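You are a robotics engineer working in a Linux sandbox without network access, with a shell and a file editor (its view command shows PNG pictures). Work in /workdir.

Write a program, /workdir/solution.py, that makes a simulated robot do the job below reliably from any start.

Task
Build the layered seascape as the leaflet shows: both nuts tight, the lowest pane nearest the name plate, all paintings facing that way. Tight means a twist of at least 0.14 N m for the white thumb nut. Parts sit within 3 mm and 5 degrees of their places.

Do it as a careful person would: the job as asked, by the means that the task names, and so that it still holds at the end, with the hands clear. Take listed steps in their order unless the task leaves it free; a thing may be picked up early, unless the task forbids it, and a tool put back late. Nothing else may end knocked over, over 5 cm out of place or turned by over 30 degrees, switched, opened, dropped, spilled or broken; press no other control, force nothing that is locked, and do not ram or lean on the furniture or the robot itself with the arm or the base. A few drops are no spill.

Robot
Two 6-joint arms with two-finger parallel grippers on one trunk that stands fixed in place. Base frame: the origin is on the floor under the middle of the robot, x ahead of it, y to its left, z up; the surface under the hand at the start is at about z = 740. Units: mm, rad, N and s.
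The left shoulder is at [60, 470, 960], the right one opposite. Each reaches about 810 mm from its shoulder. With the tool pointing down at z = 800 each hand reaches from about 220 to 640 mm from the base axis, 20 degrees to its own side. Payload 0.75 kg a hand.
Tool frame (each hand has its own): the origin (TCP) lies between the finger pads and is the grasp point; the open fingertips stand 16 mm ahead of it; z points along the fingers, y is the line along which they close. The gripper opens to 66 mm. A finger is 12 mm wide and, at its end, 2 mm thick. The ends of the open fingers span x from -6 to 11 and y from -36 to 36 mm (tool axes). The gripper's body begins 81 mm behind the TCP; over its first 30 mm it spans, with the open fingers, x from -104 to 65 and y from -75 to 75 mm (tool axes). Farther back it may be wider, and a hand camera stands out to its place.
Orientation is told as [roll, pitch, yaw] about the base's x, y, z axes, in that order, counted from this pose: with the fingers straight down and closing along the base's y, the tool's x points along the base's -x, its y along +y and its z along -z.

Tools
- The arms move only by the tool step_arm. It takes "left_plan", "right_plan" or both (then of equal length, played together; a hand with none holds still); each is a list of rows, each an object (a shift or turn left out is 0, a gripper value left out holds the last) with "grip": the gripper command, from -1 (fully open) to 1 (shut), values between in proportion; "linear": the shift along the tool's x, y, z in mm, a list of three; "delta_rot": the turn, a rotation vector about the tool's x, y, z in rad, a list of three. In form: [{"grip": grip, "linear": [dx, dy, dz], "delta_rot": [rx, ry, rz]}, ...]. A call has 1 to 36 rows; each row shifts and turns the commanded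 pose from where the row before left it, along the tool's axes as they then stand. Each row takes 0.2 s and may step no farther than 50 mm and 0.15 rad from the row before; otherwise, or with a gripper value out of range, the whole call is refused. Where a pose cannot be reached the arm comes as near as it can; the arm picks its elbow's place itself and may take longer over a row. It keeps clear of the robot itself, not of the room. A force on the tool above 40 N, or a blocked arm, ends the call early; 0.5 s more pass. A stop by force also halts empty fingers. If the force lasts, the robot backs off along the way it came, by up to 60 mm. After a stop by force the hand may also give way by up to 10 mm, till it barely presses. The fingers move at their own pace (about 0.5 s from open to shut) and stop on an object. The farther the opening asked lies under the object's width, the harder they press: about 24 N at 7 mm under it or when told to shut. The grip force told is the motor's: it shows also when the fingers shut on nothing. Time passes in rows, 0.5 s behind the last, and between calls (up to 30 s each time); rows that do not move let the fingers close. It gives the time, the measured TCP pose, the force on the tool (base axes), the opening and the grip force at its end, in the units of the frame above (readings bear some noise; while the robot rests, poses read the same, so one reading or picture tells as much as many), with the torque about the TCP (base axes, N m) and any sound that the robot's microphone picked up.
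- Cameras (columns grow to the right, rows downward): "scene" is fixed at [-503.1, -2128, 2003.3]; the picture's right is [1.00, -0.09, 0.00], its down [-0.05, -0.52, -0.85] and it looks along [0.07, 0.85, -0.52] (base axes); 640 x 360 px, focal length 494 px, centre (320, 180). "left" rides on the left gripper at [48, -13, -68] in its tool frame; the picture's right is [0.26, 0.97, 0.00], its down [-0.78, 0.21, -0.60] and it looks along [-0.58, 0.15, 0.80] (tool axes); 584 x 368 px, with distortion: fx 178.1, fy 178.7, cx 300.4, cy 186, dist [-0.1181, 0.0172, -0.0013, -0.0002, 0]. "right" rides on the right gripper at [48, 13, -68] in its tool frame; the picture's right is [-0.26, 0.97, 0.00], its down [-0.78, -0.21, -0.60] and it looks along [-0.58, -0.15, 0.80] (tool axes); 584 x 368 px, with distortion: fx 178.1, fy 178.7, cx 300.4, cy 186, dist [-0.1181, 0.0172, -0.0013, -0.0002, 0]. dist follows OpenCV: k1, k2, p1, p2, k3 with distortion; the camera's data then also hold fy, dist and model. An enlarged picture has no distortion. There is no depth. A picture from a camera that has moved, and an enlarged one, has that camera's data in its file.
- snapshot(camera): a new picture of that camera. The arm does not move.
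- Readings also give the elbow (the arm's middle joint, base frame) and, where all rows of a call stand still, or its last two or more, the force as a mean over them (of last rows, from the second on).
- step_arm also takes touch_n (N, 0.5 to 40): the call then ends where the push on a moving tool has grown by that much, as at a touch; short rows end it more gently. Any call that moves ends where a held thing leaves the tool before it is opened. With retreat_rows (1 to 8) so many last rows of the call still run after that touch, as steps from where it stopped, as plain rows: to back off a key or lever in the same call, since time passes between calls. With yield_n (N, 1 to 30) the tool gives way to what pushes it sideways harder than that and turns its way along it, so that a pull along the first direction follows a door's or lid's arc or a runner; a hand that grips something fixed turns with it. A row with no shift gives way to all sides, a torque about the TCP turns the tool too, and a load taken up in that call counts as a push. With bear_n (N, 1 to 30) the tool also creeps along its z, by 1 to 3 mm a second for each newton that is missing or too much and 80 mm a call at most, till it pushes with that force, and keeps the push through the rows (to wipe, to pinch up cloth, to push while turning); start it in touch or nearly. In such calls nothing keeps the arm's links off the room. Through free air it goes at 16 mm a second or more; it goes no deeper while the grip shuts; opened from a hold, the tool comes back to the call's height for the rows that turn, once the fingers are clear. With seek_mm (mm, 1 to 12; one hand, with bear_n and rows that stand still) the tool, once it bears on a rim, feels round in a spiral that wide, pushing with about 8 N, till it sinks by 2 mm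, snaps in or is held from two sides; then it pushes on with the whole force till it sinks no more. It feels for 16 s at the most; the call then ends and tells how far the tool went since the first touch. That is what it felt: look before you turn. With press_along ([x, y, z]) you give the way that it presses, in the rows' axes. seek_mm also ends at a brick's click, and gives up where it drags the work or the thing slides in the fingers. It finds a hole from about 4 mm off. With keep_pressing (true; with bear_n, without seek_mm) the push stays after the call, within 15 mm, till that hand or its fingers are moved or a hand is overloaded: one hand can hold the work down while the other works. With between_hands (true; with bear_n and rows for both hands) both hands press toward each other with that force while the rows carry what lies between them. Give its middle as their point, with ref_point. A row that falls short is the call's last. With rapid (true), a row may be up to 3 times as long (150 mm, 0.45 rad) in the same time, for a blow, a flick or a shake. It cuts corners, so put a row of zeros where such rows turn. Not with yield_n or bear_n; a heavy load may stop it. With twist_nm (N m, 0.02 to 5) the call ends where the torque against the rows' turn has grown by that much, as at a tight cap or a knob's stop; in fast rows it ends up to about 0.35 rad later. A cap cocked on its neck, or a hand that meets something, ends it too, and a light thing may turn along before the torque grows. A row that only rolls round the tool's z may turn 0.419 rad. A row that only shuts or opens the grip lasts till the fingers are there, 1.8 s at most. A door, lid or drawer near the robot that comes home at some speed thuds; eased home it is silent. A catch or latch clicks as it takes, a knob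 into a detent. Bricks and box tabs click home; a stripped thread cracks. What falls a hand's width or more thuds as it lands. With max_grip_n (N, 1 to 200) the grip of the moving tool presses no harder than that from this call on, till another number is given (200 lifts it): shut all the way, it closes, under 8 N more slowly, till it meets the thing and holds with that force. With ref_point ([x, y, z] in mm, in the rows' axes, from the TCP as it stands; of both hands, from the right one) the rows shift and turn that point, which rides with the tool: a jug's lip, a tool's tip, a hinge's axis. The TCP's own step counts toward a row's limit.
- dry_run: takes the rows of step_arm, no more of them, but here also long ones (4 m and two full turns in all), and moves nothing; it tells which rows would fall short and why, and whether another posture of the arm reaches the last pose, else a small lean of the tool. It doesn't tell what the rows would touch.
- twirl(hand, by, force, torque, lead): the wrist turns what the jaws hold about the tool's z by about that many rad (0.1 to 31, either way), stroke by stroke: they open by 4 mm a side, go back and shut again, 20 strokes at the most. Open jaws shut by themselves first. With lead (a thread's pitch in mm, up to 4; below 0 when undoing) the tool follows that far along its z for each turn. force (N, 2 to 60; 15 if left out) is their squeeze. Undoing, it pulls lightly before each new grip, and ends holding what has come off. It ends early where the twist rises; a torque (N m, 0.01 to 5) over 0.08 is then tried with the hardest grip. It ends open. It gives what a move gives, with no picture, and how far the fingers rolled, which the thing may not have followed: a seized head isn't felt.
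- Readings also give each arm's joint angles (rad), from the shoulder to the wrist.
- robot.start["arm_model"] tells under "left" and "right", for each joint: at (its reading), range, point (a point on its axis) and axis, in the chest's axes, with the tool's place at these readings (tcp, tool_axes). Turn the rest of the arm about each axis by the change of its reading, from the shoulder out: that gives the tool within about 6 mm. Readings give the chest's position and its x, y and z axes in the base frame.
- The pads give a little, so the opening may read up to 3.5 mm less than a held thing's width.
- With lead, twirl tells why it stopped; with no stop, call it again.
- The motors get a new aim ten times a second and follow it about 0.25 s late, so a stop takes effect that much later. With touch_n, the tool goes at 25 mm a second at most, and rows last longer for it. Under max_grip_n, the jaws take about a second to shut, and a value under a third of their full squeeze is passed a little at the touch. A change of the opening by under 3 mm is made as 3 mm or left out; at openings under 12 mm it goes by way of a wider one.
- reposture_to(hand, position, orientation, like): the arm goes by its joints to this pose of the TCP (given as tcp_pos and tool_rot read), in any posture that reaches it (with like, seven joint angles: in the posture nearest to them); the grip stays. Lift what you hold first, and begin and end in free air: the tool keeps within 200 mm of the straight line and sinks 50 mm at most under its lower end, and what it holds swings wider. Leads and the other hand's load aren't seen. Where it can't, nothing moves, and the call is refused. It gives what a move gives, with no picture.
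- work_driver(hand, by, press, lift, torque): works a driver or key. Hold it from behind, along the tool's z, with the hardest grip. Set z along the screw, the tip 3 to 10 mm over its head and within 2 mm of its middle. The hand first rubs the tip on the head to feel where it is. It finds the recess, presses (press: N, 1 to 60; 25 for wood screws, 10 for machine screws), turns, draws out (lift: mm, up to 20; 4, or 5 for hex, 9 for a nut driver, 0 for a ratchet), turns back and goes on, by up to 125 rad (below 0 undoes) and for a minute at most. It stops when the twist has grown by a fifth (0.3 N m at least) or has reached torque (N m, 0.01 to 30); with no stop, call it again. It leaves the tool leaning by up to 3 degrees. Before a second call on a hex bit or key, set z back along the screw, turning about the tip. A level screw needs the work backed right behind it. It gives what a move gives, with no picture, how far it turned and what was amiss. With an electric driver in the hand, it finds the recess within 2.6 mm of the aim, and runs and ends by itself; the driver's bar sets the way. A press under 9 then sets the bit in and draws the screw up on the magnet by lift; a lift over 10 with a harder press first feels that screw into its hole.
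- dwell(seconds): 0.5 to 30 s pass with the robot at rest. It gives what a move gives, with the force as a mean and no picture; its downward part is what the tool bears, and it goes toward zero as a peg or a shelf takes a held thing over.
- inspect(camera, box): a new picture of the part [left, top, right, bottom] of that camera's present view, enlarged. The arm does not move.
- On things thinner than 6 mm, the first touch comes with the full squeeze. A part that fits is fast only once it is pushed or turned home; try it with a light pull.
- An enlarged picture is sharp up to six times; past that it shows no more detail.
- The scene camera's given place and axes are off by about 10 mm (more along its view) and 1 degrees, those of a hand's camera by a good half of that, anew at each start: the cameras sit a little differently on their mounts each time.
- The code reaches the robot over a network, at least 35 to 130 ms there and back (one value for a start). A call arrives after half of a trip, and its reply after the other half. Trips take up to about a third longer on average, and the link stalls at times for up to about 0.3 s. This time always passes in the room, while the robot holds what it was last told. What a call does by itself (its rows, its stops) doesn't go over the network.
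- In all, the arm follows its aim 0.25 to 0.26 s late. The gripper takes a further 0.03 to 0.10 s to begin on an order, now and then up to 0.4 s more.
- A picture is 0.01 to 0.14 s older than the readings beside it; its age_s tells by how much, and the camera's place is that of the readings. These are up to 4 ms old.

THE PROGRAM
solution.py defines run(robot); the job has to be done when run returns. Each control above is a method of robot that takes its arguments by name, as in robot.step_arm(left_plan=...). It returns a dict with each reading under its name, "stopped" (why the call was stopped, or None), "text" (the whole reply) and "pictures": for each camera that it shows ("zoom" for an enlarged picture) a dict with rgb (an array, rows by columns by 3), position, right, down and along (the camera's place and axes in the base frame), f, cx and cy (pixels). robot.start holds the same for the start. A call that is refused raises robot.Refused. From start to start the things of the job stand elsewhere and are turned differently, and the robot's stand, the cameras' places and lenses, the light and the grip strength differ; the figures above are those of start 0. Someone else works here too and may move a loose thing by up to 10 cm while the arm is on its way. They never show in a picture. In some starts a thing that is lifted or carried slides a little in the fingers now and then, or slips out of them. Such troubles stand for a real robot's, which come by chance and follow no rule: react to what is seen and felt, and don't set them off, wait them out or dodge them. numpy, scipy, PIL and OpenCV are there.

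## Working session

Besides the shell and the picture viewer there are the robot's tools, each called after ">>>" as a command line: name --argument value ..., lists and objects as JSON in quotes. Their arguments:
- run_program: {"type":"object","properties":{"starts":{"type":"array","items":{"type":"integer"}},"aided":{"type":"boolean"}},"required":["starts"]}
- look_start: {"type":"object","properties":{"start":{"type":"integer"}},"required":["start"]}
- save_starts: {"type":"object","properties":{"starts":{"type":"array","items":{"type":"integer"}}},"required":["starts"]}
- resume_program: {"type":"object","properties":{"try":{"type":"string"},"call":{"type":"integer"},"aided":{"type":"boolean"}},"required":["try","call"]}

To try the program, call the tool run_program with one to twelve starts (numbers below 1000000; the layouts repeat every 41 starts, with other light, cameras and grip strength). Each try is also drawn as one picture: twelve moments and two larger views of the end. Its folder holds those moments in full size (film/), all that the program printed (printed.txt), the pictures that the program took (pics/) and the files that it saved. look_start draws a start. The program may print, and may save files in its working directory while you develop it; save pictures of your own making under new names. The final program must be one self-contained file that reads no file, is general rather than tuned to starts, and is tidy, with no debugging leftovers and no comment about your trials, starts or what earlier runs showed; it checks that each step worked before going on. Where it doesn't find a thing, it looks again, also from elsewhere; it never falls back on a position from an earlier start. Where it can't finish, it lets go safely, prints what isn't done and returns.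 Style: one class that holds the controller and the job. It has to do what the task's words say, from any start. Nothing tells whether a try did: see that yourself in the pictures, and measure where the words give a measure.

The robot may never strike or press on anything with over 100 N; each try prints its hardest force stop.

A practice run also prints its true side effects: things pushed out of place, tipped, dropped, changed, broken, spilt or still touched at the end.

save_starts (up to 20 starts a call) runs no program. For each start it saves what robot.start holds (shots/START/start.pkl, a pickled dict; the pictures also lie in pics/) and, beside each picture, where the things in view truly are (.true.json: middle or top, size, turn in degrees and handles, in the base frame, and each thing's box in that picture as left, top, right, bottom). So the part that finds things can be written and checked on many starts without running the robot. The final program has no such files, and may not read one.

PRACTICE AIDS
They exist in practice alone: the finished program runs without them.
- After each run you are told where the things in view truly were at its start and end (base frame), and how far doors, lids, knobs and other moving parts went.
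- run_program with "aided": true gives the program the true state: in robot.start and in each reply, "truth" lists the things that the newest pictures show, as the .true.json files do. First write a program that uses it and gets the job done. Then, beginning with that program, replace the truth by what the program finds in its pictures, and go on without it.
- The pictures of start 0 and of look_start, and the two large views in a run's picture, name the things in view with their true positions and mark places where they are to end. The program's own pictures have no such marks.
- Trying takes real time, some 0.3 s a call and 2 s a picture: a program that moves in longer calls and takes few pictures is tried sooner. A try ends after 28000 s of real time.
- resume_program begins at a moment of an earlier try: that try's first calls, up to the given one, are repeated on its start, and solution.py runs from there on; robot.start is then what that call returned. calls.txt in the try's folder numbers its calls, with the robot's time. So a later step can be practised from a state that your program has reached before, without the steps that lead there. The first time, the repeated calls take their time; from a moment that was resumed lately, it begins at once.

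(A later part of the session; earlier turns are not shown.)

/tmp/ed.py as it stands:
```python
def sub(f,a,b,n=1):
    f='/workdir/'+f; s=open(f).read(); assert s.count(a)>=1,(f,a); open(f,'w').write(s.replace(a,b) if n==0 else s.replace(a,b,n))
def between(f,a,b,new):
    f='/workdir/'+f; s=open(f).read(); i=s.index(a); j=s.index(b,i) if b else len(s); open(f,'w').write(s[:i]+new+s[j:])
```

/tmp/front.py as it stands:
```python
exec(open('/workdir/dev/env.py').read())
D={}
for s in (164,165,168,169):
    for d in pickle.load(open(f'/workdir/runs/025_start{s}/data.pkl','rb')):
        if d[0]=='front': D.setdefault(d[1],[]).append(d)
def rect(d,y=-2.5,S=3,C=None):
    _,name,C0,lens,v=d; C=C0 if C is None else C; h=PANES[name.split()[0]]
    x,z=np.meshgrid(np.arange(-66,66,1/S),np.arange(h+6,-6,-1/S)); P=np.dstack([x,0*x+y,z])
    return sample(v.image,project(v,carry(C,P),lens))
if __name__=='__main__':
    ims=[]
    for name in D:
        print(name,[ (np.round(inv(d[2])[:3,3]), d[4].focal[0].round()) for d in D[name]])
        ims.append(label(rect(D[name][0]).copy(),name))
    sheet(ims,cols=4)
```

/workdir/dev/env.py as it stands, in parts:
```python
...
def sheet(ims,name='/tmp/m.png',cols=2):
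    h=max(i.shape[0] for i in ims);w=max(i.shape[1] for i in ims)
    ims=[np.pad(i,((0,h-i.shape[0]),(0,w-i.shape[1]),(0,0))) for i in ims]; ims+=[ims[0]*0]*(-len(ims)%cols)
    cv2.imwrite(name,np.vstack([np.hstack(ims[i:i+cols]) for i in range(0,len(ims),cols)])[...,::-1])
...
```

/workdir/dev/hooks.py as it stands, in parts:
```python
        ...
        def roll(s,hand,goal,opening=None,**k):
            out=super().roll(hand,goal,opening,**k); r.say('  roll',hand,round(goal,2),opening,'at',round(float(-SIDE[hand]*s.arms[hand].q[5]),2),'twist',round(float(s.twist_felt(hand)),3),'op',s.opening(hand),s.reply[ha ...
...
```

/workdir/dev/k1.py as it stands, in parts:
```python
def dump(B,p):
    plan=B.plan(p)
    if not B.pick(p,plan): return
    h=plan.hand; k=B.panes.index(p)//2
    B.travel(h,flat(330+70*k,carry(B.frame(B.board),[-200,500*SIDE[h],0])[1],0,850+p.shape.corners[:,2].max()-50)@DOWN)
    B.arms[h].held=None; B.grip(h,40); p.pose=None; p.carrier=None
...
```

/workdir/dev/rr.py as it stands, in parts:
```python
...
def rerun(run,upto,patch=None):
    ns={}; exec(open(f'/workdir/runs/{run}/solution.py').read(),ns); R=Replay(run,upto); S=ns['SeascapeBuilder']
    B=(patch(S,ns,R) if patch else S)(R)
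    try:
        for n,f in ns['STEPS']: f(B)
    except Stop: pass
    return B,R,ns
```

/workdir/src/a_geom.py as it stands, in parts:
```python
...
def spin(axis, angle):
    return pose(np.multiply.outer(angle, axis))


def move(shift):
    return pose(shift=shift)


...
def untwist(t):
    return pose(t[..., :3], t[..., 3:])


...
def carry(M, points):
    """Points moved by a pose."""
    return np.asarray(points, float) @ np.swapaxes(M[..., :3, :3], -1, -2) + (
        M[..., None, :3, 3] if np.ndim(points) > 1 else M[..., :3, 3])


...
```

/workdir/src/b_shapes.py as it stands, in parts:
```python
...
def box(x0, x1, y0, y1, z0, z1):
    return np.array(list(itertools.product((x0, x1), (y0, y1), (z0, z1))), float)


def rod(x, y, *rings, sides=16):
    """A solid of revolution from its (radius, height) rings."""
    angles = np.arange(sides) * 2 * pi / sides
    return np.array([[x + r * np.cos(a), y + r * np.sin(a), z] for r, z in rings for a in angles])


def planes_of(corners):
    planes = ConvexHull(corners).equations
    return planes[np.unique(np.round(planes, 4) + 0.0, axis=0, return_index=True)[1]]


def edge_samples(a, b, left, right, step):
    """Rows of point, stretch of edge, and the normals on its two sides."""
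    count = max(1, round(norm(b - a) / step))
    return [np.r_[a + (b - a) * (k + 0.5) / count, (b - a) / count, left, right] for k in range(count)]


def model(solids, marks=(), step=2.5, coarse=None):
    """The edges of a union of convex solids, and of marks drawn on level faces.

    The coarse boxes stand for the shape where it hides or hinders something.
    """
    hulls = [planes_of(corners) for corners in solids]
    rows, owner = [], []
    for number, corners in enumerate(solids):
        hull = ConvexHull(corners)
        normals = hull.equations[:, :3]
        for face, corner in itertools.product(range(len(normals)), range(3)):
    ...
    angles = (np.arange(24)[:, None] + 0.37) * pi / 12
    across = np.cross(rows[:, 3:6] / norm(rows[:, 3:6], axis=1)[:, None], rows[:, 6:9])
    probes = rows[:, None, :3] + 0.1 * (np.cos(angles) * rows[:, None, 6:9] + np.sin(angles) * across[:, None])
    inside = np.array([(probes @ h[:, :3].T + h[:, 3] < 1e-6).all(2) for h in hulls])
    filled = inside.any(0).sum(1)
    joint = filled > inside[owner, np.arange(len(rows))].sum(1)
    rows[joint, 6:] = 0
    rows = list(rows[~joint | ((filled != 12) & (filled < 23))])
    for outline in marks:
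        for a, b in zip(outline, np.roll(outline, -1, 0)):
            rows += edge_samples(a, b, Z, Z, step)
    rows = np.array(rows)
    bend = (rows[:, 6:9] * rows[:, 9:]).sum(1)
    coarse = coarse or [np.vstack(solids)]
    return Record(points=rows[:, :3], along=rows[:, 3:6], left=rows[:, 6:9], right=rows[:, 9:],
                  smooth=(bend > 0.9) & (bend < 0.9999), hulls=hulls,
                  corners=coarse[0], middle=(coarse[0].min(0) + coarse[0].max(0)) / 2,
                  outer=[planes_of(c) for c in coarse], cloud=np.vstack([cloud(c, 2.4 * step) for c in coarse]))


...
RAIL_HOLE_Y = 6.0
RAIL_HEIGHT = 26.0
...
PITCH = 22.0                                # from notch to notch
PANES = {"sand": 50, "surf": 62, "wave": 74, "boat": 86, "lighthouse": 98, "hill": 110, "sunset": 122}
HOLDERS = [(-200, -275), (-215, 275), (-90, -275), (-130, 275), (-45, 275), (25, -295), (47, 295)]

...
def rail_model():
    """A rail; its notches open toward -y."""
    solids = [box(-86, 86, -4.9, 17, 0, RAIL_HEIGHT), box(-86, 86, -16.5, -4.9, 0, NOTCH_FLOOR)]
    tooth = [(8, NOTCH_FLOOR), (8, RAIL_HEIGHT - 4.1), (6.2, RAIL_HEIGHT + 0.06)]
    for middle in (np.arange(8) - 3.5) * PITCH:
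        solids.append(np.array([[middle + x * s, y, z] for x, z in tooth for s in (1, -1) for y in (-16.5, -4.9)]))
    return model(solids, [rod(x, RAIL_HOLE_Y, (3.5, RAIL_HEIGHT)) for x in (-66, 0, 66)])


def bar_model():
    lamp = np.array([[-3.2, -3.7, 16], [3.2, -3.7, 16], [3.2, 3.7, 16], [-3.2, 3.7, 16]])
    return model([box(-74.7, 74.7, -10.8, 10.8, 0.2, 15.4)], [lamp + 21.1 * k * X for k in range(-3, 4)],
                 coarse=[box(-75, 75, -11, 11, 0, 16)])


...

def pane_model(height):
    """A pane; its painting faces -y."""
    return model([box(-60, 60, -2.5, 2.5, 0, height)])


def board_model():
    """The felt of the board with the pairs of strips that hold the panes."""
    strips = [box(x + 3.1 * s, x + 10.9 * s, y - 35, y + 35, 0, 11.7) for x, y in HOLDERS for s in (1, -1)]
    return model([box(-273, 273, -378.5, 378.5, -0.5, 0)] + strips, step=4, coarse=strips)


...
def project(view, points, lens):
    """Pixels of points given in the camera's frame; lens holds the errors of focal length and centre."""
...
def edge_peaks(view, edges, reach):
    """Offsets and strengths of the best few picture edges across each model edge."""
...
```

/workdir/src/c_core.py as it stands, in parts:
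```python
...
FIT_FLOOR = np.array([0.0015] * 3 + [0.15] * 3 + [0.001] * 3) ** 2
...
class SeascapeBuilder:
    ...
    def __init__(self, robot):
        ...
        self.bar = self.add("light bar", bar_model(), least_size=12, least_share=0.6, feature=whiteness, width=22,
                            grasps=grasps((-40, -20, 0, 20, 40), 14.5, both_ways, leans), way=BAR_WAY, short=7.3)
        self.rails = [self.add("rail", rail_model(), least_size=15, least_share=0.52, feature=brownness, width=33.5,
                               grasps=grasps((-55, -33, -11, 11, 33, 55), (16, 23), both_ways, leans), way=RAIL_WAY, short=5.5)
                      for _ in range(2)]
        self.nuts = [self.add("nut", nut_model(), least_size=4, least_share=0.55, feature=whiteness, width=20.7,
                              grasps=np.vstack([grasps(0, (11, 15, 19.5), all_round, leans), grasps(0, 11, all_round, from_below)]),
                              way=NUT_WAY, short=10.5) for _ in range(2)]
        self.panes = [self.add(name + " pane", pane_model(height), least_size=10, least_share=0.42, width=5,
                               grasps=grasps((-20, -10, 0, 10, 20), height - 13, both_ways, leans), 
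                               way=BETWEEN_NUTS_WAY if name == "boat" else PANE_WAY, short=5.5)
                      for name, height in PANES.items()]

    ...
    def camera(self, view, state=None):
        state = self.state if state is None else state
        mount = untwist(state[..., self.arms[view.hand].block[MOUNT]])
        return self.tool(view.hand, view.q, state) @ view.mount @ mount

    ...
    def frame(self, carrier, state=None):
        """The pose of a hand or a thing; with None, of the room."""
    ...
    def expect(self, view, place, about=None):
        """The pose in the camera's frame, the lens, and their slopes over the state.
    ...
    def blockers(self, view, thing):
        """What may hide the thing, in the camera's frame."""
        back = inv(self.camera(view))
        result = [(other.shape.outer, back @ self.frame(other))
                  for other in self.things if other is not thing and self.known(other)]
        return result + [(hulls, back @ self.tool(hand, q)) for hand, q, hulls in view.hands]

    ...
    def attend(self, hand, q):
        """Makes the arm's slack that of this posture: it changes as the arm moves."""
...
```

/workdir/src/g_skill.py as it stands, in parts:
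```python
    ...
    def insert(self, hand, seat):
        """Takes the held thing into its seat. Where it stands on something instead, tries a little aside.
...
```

View /tmp/m.png

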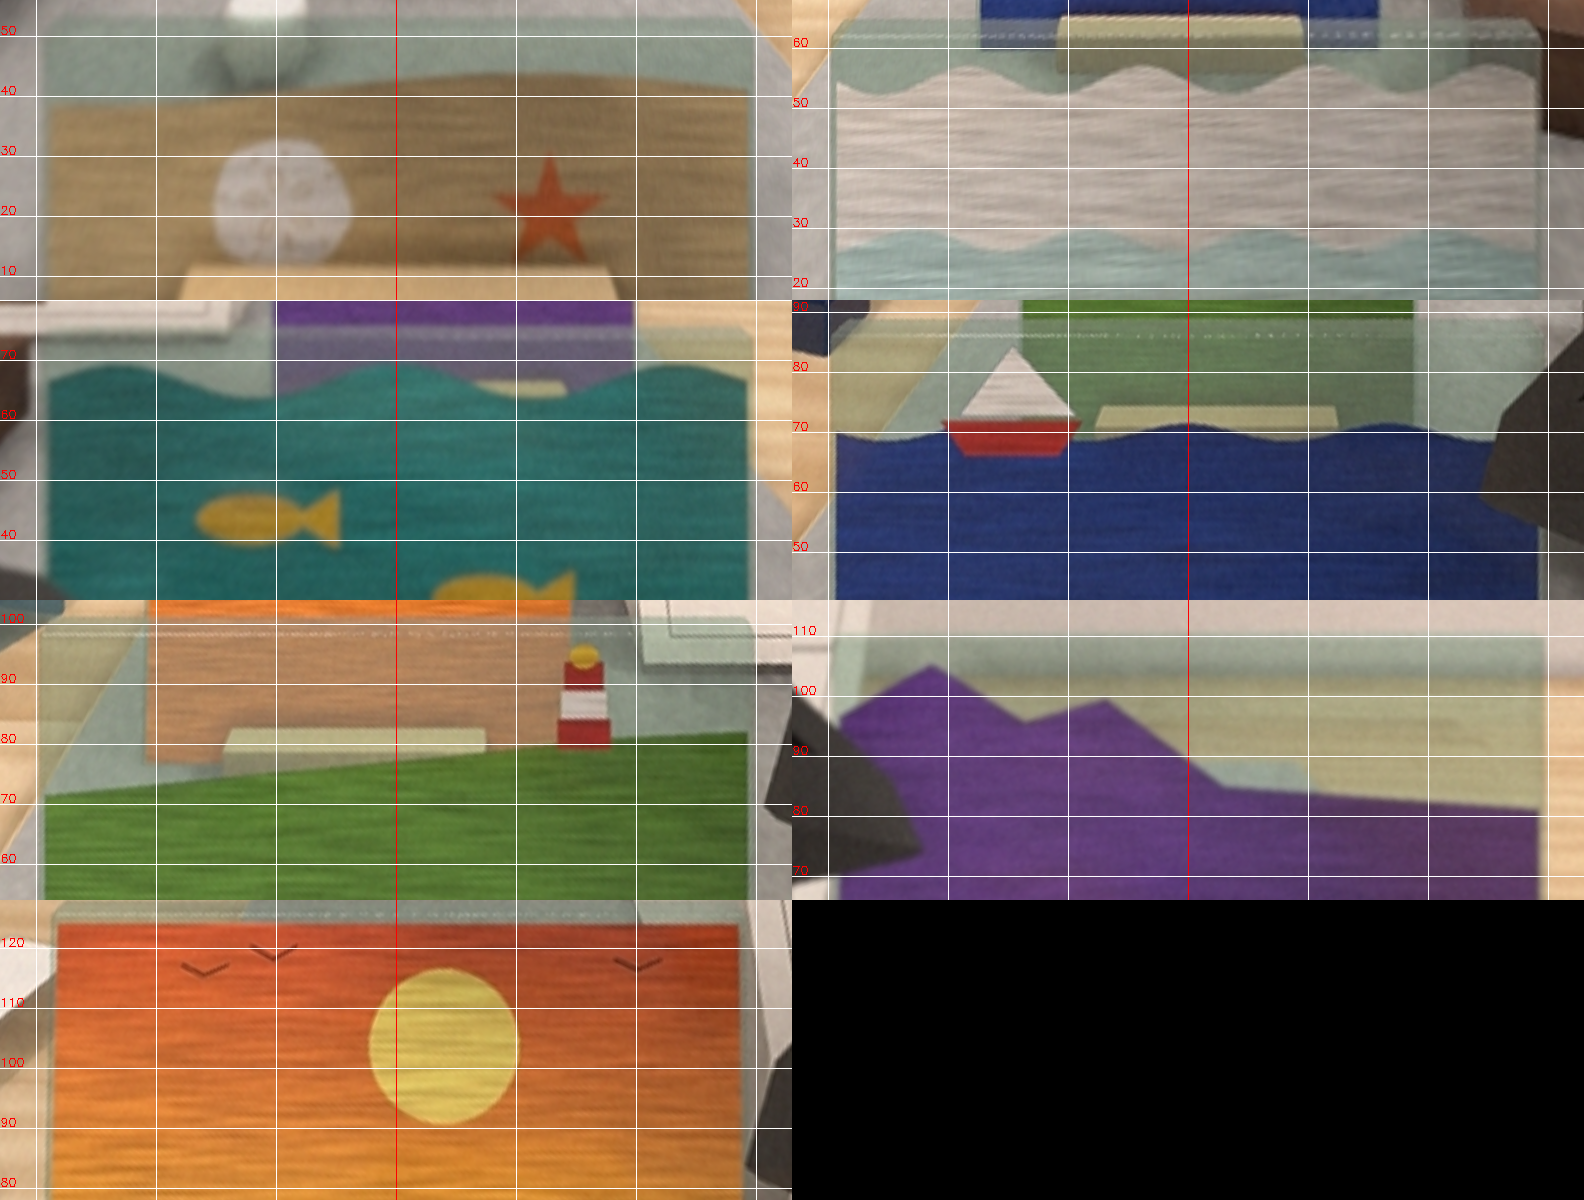

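```bash
cd /workdir && cat > /tmp/front3.py <<'E'
exec(open('/tmp/front.py').read().split("if __name__")[0])
from scipy.optimize import least_squares
W=58.5
def ripple(level,swing,crest,period):
    x=np.linspace(-W,W,60); return np.c_[x,level+swing*np.cos(2*pi*(x-crest)/period)]
def oval(x,z,a,b):
    t=np.linspace(0,2*pi,31); return np.c_[x+a*np.cos(t),z+b*np.sin(t)]
def poly(*v,n=14):
    v=np.reshape(v,(-1,2)); return np.vstack([np.linspace(a,b,n,endpoint=False) for a,b in zip(v[:-1],v[1:])]+[v[-1:]])
M={'sand':([41,2.7,21,140,-18.7,22,11.3],lambda p:[ripple(*p[:4]),oval(p[4],p[5],p[6],p[6])]),
'surf':([54.8,2.3,-8,29.25,28,1.7,-15,29.25],lambda p:[ripple(*p[:4]),ripple(*p[4:8])]),
'wave':([66.5,2.8,.5,46.8,-24,43.5,15.5,30,9.3,4.3],lambda p:[ripple(*p[:4]),oval(p[4],p[5],p[8],p[9])[3:-3],oval(p[6],p[7],p[8],p[9])[3:-3]]),
'boat':([70,1.4,.5,33.4,-29.3,84,9.5,72.5,11.5,8,66],lambda p:[ripple(*p[:4]),poly(p[4]-p[6],p[7],p[4],p[5],p[4]+p[6],p[7],n=6),poly(p[4]-p[8],p[7]-.7,p[4]-p[9],p[10],p[4]+p[9],p[10],p[4]+p[8],p[7]-.7,n=6)]),
'lighthouse':([71.5,82,31.2,4.4,3.3,94,0],lambda p:[poly(-W,p[0],0,(p[0]+p[1])/2+p[6],W,p[1],n=25),poly(p[2]-p[3],80,p[2]-p[4],p[5],p[2]+p[4],p[5],p[2]+p[3],80,n=6)]),
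'hill':([96,-43,105.3,-27,95.6,-14,99.5,6,85,81],lambda p:[poly(-W,p[0],*p[1:9],W,p[9],n=10)]),
'sunset':([120,8,100,12.5,68],lambda p:[poly(-W,p[0],W,p[0],n=50),oval(p[1],p[2],p[3],p[3]),poly(-W,p[4],W,p[4],n=40)])}
ims=[]
for name,(p0,fn) in M.items():
    h=PANES[name]; ds=D[name+' pane']; k=len(p0)
    def geom(u):
        p=u[:k]; w,b=u[k:k+2]; L=fn(p); L+=[poly(-w,L[0][0,1]-2,-w,3,n=25),poly(w,L[0][-1,1]-2,w,3,n=25),poly(-56,b,-42,b,n=6),poly(42,b,56,b,n=6)]
        L=[np.insert(l,1,-2.5,1) for l in L]+[np.insert(poly(-52,h,52,h,n=40),1,2.5,1),np.insert(poly(-52,h,52,h,n=40),1,-2.5,1)]
        a=np.vstack([l[:-1] for l in L]); b=np.vstack([l[1:] for l in L]); return (a+b)/2,b-a
    u=np.r_[p0,58.5,1,np.zeros(6*len(ds))].astype(float); sig=np.array([.05,.002,.006,1.5,.5,.4])
    if name=='sunset':
        for i in range(len(ds)):
            best=(-1,0)
            for l in np.arange(-.1,.1,.005):
                v=ds[i][4]; v.image=v.image.astype(np.float32); C=ds[i][2]@move([0,0,0])@spin(X,l); P,A=geom(u); px=project(v,carry(C,P),ds[i][3]); al=project(v,carry(C,P+A),ds[i][3])-px
                o,s=edge_peaks(v,Record(pixels=px,normal=al[:,::-1]*[1,-1]/norm(al,axis=1)[:,None]),3); best=max(best,((s*np.exp(-o**2/4)).max(1).sum(),l))
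            u[k+2+6*i]=best[1]
    def pix(u,i,dP=0):
        P,A=geom(u); return project(ds[i][4],carry(ds[i][2]@untwist(u[k+2+6*i:k+8+6*i]),P+dP*A),ds[i][3])
    for it,sc in enumerate((3,2,1.5,1,1)):
        obs=[]
        for i,d in enumerate(ds):
            v=d[4]; v.image=v.image.astype(np.float32); px=pix(u,i); al=pix(u,i,1)-px; n=al[:,::-1]*[1,-1]/norm(al,axis=1)[:,None]
            o,s=edge_peaks(v,Record(pixels=px,normal=n),4); j=(s*np.exp(-(o/2/sc)**2)).argmax(1); r=np.arange(len(j)); obs.append((px+n*o[r,j][:,None],n,s[r,j]))
        def res(u):
            return np.r_[np.concatenate([((pix(u,i)-q)*n).sum(1)*np.sqrt(s) for i,(q,n,s) in enumerate(obs)]),(u[k+2:].reshape(-1,6)/sig).ravel()*1.0]
        r=least_squares(res,u,loss='cauchy',f_scale=sc*.6,x_scale=np.r_[np.ones(k+2),np.tile(sig,len(ds))]); u=r.x
    print(name,np.round(u[:k+2],2),'med',np.median(abs(r.fun)).round(2)); print((u[k+2:].reshape(-1,6)*[57.3,57.3,57.3,1,1,1]).round(1).tolist())
    i=2; im=rect(ds[i],S=3,C=ds[i][2]@untwist(u[k+2+6*i:k+8+6*i])).clip(0,255).astype(np.uint8).copy()
    for P in geom(u)[0]:
        if P[1]<0: cv2.circle(im,(int((P[0]+66)*3*4),int((h+6-P[2])*3*4)),3,(255,0,255),-1,cv2.LINE_AA,2)
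    ims.append(im)
sheet(ims,cols=4)
E
python3 /tmp/front3.py
```

```text
sand [ 41.24   2.65  21.82 142.18 -19.03  21.59  11.32  58.82   1.38] med 0.11
[[-0.0, 0.0, 0.1, -0.3, -0.6, 0.2], [0.1, -0.0, -0.0, -0.2, 0.1, 0.0], [0.2, -0.0, 0.1, -0.1, 0.1, -0.5], [0.2, 0.3, -0.0, -0.2, -0.1, 0.0]]
surf [ 55.06   2.43  -7.61  28.86  28.54   1.85 -16.15  28.88  58.31   2.69] med 0.19
[[0.5, 0.0, 0.0, -1.1, 1.9, -2.4], [-0.3, -0.0, 0.1, 0.0, -0.8, 0.1], [0.2, -0.0, 0.1, -0.3, -0.4, -0.2], [0.5, 0.0, 0.4, -0.2, -0.1, 0.0]]
wave [ 66.98   2.84  -0.02  46.47 -24.26  44.03  14.74  30.73   8.91   4.1   58.16   1.93] med 0.12
[[0.0, 0.0, -0.0, 0.2, -1.0, 0.5], [0.0, -0.1, -0.2, 0.2, -0.4, -0.2], [0.0, 0.0, -0.1, 0.2, -0.5, -0.2], [0.1, 0.1, -0.1, 0.5, 0.0, -0.4]]
boat [ 70.24   1.49   0.03  33.4  -29.02  82.93 -10.44  97.46  26.56   8.49  66.26  58.41   1.58] med 0.15
[[0.0, 0.6, 1.3, 0.9, -0.7, -0.6], [0.0, 0.0, 0.0, -0.2, -0.2, -0.0], [0.1, -0.0, 0.0, -0.2, 0.0, -0.6], [-0.0, 0.0, 0.1, -0.2, -0.3, 0.1]]
lighthouse [71.6  82.78 31.14  4.55  2.96 93.66  0.27 58.35  1.44] med 0.21
[[-1.5, 0.3, 0.2, -1.0, 0.4, -0.9], [0.1, 0.0, 0.0, 0.0, -0.6, 0.5], [0.2, -0.0, 0.0, -0.0, -0.1, -0.2], [0.0, 0.0, -0.0, -0.2, -0.6, 0.4]]
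hill [ 97.24 -42.95 105.97 -27.31  96.21 -13.75 100.09   6.09  85.38  81.49  58.63   1.93] med 0.13
[[-0.4, 0.2, 0.0, 0.1, -0.6, 0.0], [-0.5, -0.1, -0.1, 0.2, -0.1, -0.7], [-0.5, -0.0, -0.0, 0.4, 0.1, -0.8], [-0.2, 0.1, 0.0, 0.5, 0.1, -0.6]]
sunset [120.18   7.95 101.5   13.    68.07  59.03   1.95] med 0.2
[[-3.9, 0.0, -1.0, -0.3, -0.2, -2.5], [-2.5, 0.1, 0.1, -0.3, 0.1, -1.3], [-2.4, -0.1, 0.0, 0.8, 0.8, -1.7], [-2.4, 0.0, 0.0, 0.0, -0.1, -0.8]]
```

View /tmp/m.png

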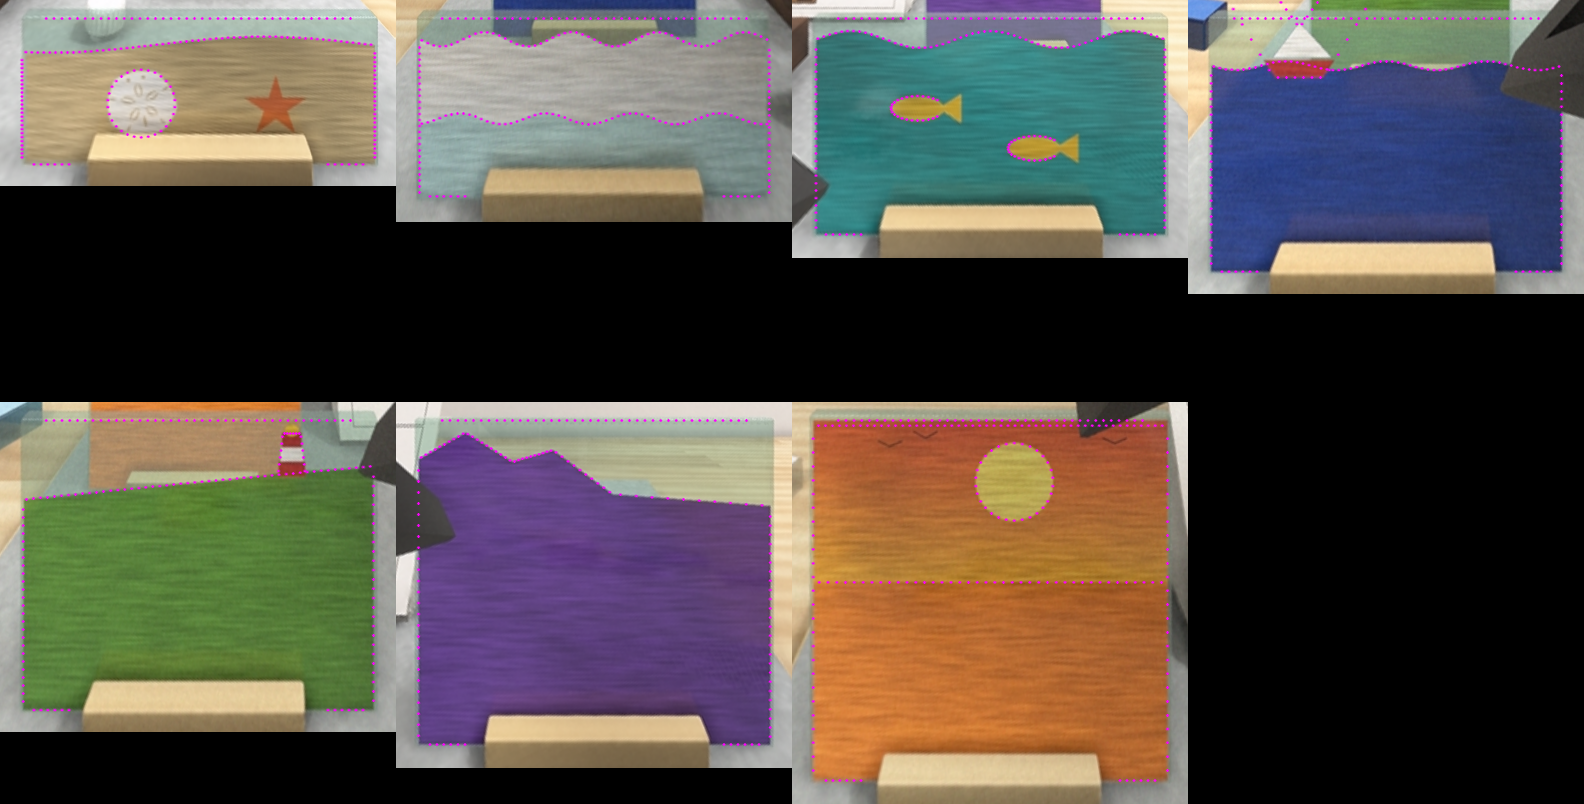

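```bash
cd /workdir && cp -r src /tmp/src_024 && cat dev/rr.py dev/rp.py dev/rec.py dev/sum.sh dev/lg.sh; cat dev/off.py | head -70
```

```text
# re-run the logic of a try's own solution.py on its logged replies
exec(open('/workdir/dev/rp.py').read())
def rerun(run,upto,patch=None):
    ns={}; exec(open(f'/workdir/runs/{run}/solution.py').read(),ns); R=Replay(run,upto); S=ns['SeascapeBuilder']
    B=(patch(S,ns,R) if patch else S)(R)
    try:
        for n,f in ns['STEPS']: f(B)
    except Stop: pass
    return B,R,ns
# replay of a logged run: replies and pictures in the logged order, whatever is asked
exec(open('/workdir/dev/env.py').read())
import glob
class Stop(BaseException): pass
class Replay:
    Refused=ZeroDivisionError
    def __init__(s,run,upto=1e9):
        s.L=pickle.load(open(f'/workdir/runs/{run}/log.pkl','rb')); s.n=0; s.upto=upto; st=int(run.split('start')[1])
        s.files=sorted(glob.glob(f'/workdir/runs/{run}/pics/*.png')); s.dir=f'/workdir/runs/{run}/pics'
        s.pics=[(f,json.load(open(f[:-3]+'json'))) for f in s.files]; s.k=0
        s.start=s.fill(s.L[0][2])
    def fill(s,r):
        r=dict(r); out={}
        for c,p in r['pictures'].items():
            for f,j in s.pics:
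                if f.endswith(c+'.png') and np.allclose(j['position'],p['position'],atol=.06) and abs(j['f']-p['f'])<.06 and abs(j['cx']-p['cx'])<.06: out[c]={**p,'rgb':cv2.imread(f)[...,::-1]}; break
            else: out[c]={**p,'rgb':np.zeros((368,584,3),np.uint8)}
        r['pictures']=out; return r
    def __getattr__(s,name):
        def f(**k):
            if s.n>=min(s.upto,len(s.L)-1): raise Stop
            s.n+=1; assert s.L[s.n][0]==name,(s.n,name,s.L[s.n][0]); return s.fill(s.L[s.n][2])
        return f
def replay(run,upto):
    "steps through the log without the program's logic; gives builder and the views taken"
    R=Replay(run); B=SeascapeBuilder(R); views=[]
    for n in range(1,upto+1):
        name,k,_=R.L[n]; r=B.call(name)
        if name in('snapshot','inspect'): v=B.view_of(k['camera'],list(r['pictures'].values())[0]); v.n=n; views.append(v)
    return B,views
def surveyed(run):
    R=Replay(run); n=[i for i,l in enumerate(R.L) if l[0]=='snapshot'][13]; B,V=replay(run,n)
    B.see_fingers(*V[:7]); B.see_fingers(*V[7:])
    assert B.find_base(V) and B.find_board(V); return B,V,R


import pickle, time, traceback
np.set_printoptions(suppress=True,linewidth=190,precision=2)
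def pp(M):
    t=twist(M); return f"({t[3]:.1f},{t[4]:.1f},{t[5]:.1f}|{degrees(t[0]):.1f},{degrees(t[1]):.1f},{degrees(t[2]):.1f})"
class Rec:
    def __init__(s,r):
        s.r=r; s.start=r.start; s.Refused=r.Refused; s.log=[('start',{},s.slim(r.start))]; s.n=0; s.limit=1e9; s.f=open('log.txt','w')
    def slim(s,r): return {**r,'pictures':{c:{k:v for k,v in p.items() if k!='rgb'} for c,p in (r.get('pictures') or {}).items()}}
    def __getattr__(s,name):
        def f(**k):
            r=getattr(s.r,name)(**k); s.n+=1; s.log.append((name,k,s.slim(r)))
            if r.get('t',0)>s.limit: raise KeyboardInterrupt('dev time limit')
            if r.get('stopped'): s.say('STOPPED',name,r['stopped'])
            for l in r['text'].split('\n'):
                if l and not l.startswith(('t:','left_','right_','chest','left joints','right joints')) and name not in('snapshot','inspect'): s.say('  TEXT',l[:200])
            return r
        return f
    def say(s,*a): print(s.n,*a,file=s.f,flush=True)
    def save(s): pickle.dump(s.log,open('log.pkl','wb'))
#!/bin/sh
# one line per run: steps with tries
for d in /workdir/runs/$1_*; do printf "%s: " $(basename $d | sed 's/.*start//'); awk '/ MARK /{printf "%s@%d ", $3, $1} /ENTERED -> False/{printf "x"} /ENTERED -> True/{printf "+"} / RECOVER [a-z]/{printf "R(%d)",$1} / LOCATE [a-z]/{printf "L%s(%d)",substr($3,1,2),$1} /STOPPED/{printf "S(%d)",$1} /out of reach/{printf "O(%d)",$1} /SET_DOWN [a-z]/{printf "d"} /TAKE_HOLD -> False/{printf "t"} /SCREW -> False/{printf "N(%d)",$1} /SCREW -> True/{printf "n"}' $d/log.txt; echo; done
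#!/bin/sh
# lg.sh RUN FROM TO [pattern to drop]
awk -v a=$2 -v b=$3 '$1>=a && $1<=b' /workdir/runs/$1/log.txt | grep -v "${4:-TRUE}" | grep -v "  TEXT stopped" | sed -E 's/(miss \[[^]]*\]) \[[^]]*\]/\1/; s/ +/ /g; s/; the commanded.*//' | cut -c1-170
# offline dry run of the job's logic: perfect arms and eyes
exec(open('/workdir/dev/env.py').read())
class Off(SeascapeBuilder):
    out=''; t=95; between=None; turned=0; worst=(99,''); audit=False
    def lag(s,hand,q,way): return 0*q
    def sync(s,hand): s.arms[hand].synced=True
    def photograph(s,hand,points=None): s.t+=.3; return Record(hand=hand)
    def see(s,view,thing,motion=None): return True
    def see_fingers(s,view): pass
    def start_thread(s,hand): return True
    def locate(s,thing): raise RuntimeError('locate '+thing.name)
    def take_hold(s,thing,plan):
        s.between=thing; s.turned=0; s.out+=f" {thing.name[:4]}:{plan.hand[0]}{plan.cost:.0f}/{degrees(np.arccos(min(1,-(s.frame(thing)@plan.grasp)[2,2]))):.0f}"; return super().take_hold(thing,plan)
    def set_down(s,hand,c,M): s.out+=f">({M[0,3]:.0f},{M[1,3]:.0f})"; super().set_down(hand,c,M)
    def screw(s,nut,seat): s.turned=5; return super().screw(nut,seat)
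    def post_watcher(s,hand):
        super().post_watcher(hand); a=s.arms[OTHER[hand]]; c=(s.tool(OTHER[hand])@a.wide.mount)[:3,3]; d=carry(inv(s.base.pose),c); s.out+=f'[{d[0]:.0f},{d[1]:.0f},{d[2]:.0f}]' if os.environ.get('W') else ''
    def drag(s,goal): s.out+=f" home({goal[0,3]:.0f},{goal[1,3]:.0f})"; super().drag(goal)
    def travel(s,hand,goal,grip=None):
        s.audit=True; out=super().travel(hand,goal,grip); s.audit=False; return out
    def make_way(s,t):
        o=super().make_way(t); s.out+=' WAY'*bool(o); return o
    def match(s,*a): return True
    def fake(s,**a):
        r=dict(s.reply); r['stopped']=None; r['text']=''
        for h in SIDE:
            if h+'_plan' not in a: continue
            M=reading_pose(r,h); P=[]
            for row in a[h+'_plan']:
                M=M@pose(row.get('delta_rot',(0,0,0)),row.get('linear',(0,0,0))); s.t+=.2; P.append(M)
                if 'grip' in row:
                    o=33*(1-row['grip']); r[h+'_opening']=max(o,s.between.width-1) if s.between is not None else o
                if not row.get('linear'): s.turned+=max(row.get('delta_rot',[0]*3)[2],0)
                q=backward(h,M)
                if stretch(h,M)>604 or (q<JOINT_LOW-.1).any() or (q>JOINT_HIGH+.1).any(): s.out+=f' !reach{stretch(h,M):.0f}{q.round(1)}' if '!reach' not in s.out[-60:] else ''
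            if s.audit:
                held=s.arms[h].held; g=s.clearance(np.array(P),r[h+'_opening'],s.around(h),None if held is None else carry(held.pose,held.shape.corners)).min()
                if g<0: G=s.clearance(np.array(P),r[h+'_opening'],s.around(h),None if held is None else carry(held.pose,held.shape.corners)); s.out+=f' !gap{g:.0f}{h[0]}{"H" if held else ""}@{P[G.argmin()][:3,3].round()}{G.argmin()}/{len(G)}'
            r[h+'_tcp_pos']=M[:3,3]; r[h+'_tool_rot']=Rotation.from_matrix((M@DOWN)[:3,:3]).as_euler('xyz'); r[h+'_moment']=np.array([0,0,.25*(s.turned>40)]); s.t+=.6
        return r
def world(s):
    d=pickle.load(open(f'/workdir/shots/{s}/start.pkl','rb')); rob=Record(start=d,Refused=ZeroDivisionError); B=Off(rob); rob.step_arm=B.fake; T={}
    for c in ('scene','left','right'):
        for t in json.load(open(f'/workdir/shots/{s}/pics/000_{c}.true.json'))['things']: T[(t['name'],tuple(t['centre']))]=t
    T=list(T.values()); get=lambda n:[t for t in T if t['name']==n]
    P=lambda t,dy=90:flat(*t['centre'][:2],radians(t['yaw']+dy),t['foot_top_z'][0])
    M=P(get('sand pane')[0])@move([200,275,0]); B.put(B.board,None,M,0); B.put(B.leaflet,B.board,LEAFLET_ON_BOARD,0)
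    for p,(x,y) in zip(B.panes,HOLDERS): B.put(p,B.board,flat(x,y,-pi/2,0),0)
    B.put(B.base,None,P(get('seascape base')[0]),0); B.put(B.bar,None,P(get('light bar')[0]),0)
    for r,t in zip(B.rails,get('notched rail')): B.put(r,None,P(t,-90),0)
    for r,t in zip(B.nuts,get('white thumb nut')): B.put(r,None,P({**t,'yaw':0}),0)
    if B.nuts[1].pose is None: B.put(B.nuts[1],None,flat(*{10:(648,-262),19:(598,-303),27:(596,-297)}[s],0),0)
    if s==38: B.nuts[[n.pose[1,3]>300 for n in B.nuts].index(True)].pose=flat(386,379,pi,750.3)@spin(X,pi/2)@move(-9*Z)
    return B
def job(B):
    B.mount(B.bar,BAR_SEATS); B.fit_rails(); B.bring_base_near(); B.fit_nuts()
    for k,p in enumerate(B.panes): B.mount(p,pane_seat(k)[None])
if __name__=='__main__':
  for s in map(int,sys.argv[1:]):
    t0=time.time(); B=world(s)
    for h in SIDE: B.withdraw(h)
    try: job(B)
    except RuntimeError as e: B.out+=' FAIL '+str(e)
    print(s,B.out,f'sim {B.t:.0f} cpu {time.time()-t0:.0f}',flush=True)
```

```bash
cd /workdir && python3 - <<'E'
exec(open('/tmp/ed.py').read())
sub('src/b_shapes.py','''def model(solids, marks=(), step=2.5, coarse=None):
    """The edges of a union of convex solids, and of marks drawn on level faces.
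''','''def model(solids, marks=(), step=2.5, coarse=None, seen_from=(Z, Z)):
    """The edges of a union of convex solids, and the lines that are drawn on it and seen from these sides.
''')
sub('src/b_shapes.py','''    for outline in marks:
        for a, b in zip(outline, np.roll(outline, -1, 0)):
            rows += edge_samples(a, b, Z, Z, step)
''','''    for mark in marks:
        for a, b in itertools.pairwise(mark):
            rows += edge_samples(a, b, *seen_from, step)
''')
sub('src/b_shapes.py','''def planes_of(corners):''','''def oval(x, y, half_x, half_y):
    angles = np.linspace(0, 2 * pi, 17)
    return np.c_[x + half_x * np.cos(angles), y + half_y * np.sin(angles)]


def ripple(level, swing, crest, period):
    """A wavy line across a painting."""
    x = np.linspace(-58.5, 58.5, 41)
    return np.c_[x, level + swing * np.cos(2 * pi * (x - crest) / period)]


def planes_of(corners):''')
sub('src/b_shapes.py','''PANES = {"sand": 50, "surf": 62, "wave": 74, "boat": 86, "lighthouse": 98, "hill": 110, "sunset": 122}
''','''
# The panes from the name plate back: height, skyline of the painting, and its other bold lines.
PANES = {
    "sand": (50, ripple(41.2, 2.65, 22, 142), oval(-19, 21.6, 11.3, 11.3)),
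    "surf": (62, ripple(55, 2.4, -7.6, 29), ripple(28.5, 1.85, -16, 29)),
    "wave": (74, ripple(67, 2.85, 0, 46.7), oval(-24.3, 44, 9, 4.1), oval(14.8, 30.7, 9, 4.1)),
    "boat": (86, ripple(70.2, 1.5, 0, 33.4), [(-38.5, 72.5), (-29, 83.7), (-19.5, 72.5)], [(-37, 66.3), (-21, 66.3)]),
    "lighthouse": (98, [(-58.5, 71.6), (58.5, 82.9)], [(26.7, 80), (28.1, 93.7), (34.2, 93.7), (35.6, 80)]),
    "hill": (110, [(-58.5, 97), (-43, 105.8), (-27.3, 96), (-13.7, 100), (6.1, 85.2), (58.5, 81.3)]),
    "sunset": (122, [(-58.5, 120.5), (58.5, 120.5)], oval(8, 101.6, 13, 13), [(-58.5, 68.2), (58.5, 68.2)])}
''')
sub('src/b_shapes.py','''[rod(x, RAIL_HOLE_Y, (3.5, RAIL_HEIGHT)) for x in (-66, 0, 66)])''','''[np.insert(oval(x, RAIL_HOLE_Y, 3.5, 3.5), 2, RAIL_HEIGHT, 1) for x in (-66, 0, 66)])''')
sub('src/b_shapes.py','''[3.2, 3.7, 16], [-3.2, 3.7, 16]])''','''[3.2, 3.7, 16], [-3.2, 3.7, 16], [-3.2, -3.7, 16]])''')
between('src/b_shapes.py','def pane_model(','def board_model','''def pane_model(height, skyline, *lines):
    """A pane of glass. Its painting is on the face toward -y and shows from both sides."""
    outline = np.vstack([skyline, [(58.5, 1.5), (-58.5, 1.5)], skyline[:1]])
    marks = [np.insert(np.array(mark, float), 1, -2.5, 1) for mark in (outline, *lines)]
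    shape = model([box(-60, 60, -2.5, 2.5, 0, height)], marks, seen_from=(Y, -Y))
    shape.hulls = []
    return shape


''')
sub('src/c_core.py','''pane_model(height), least_size''','''pane_model(height, *painting), least_size''')
sub('src/c_core.py','''for name, height in PANES.items()]''','''for name, (height, *painting) in PANES.items()]''')
E
cat > /tmp/cap.py <<'E'
import sys
exec(open('/workdir/dev/rr.py').read())
run=sys.argv[1]; out=[]
def patch(S,ns,R):
    class P(S):
        def see(s,view,thing,motion=None):
            if thing.kind=='pane':
                s.attend(view.hand,view.q); M,values,slopes=s.expect(view,lambda st:s.frame(thing,st)); spread=slopes@s.cov@slopes.T+np.diag(FIT_FLOOR)
                v=Record(**{**vars(view),'image':view.image.astype(np.uint8)}); tr=[t for t in R.L[R.n][2].get('truth') or [] if t['name'] in(thing.name,'seascape base')]
                rec=Record(name=thing.name,n=R.n,where=thing.carrier if isinstance(thing.carrier,str) else getattr(thing.carrier,'name',None),view=v,M=M,lens=values[6:],spread=spread,motion=motion,blockers=s.blockers(view,thing),truth=tr,base=inv(s.camera(view))@s.frame(s.base),cam=s.camera(view))
                rec.out=super().see(view,thing,motion); rec.after=inv(s.camera(view))@s.frame(thing); out.append(rec); return rec.out
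            return super().see(view,thing,motion)
    return P
try: rerun(run,1e9,patch)
except Exception as e: print(repr(e))
pickle.dump(out,open(f'/tmp/cap_{run}.pkl','wb')); print(run,len(out))
E
export OMP_NUM_THREADS=1; (for s in 123 133 162; do python3 /tmp/cap.py 024_start$s; done) & (for s in 141 128 132; do python3 /tmp/cap.py 024_start$s; done); wait; ls -la /tmp/cap_*
```

```text
RuntimeError('no hand can take the hill pane to its place')
024_start123 112
AssertionError((635, 'step_arm', 'snapshot'))
024_start141 104
RuntimeError('no hand can take the sunset pane to its place')
024_start133 56
024_start128 74
024_start132 80
RuntimeError("the wave pane doesn't go into its place")
024_start162 40
-rw-r--r-- 1 agent agent 73537964 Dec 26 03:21 /tmp/cap_024_start123.pkl
-rw-r--r-- 1 agent agent 48581405 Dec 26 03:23 /tmp/cap_024_start128.pkl
-rw-r--r-- 1 agent agent 52521741 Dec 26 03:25 /tmp/cap_024_start132.pkl
-rw-r--r-- 1 agent agent 36767530 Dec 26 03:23 /tmp/cap_024_start133.pkl
-rw-r--r-- 1 agent agent 68284227 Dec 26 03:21 /tmp/cap_024_start141.pkl
-rw-r--r-- 1 agent agent 26206091 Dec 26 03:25 /tmp/cap_024_start162.pkl
```

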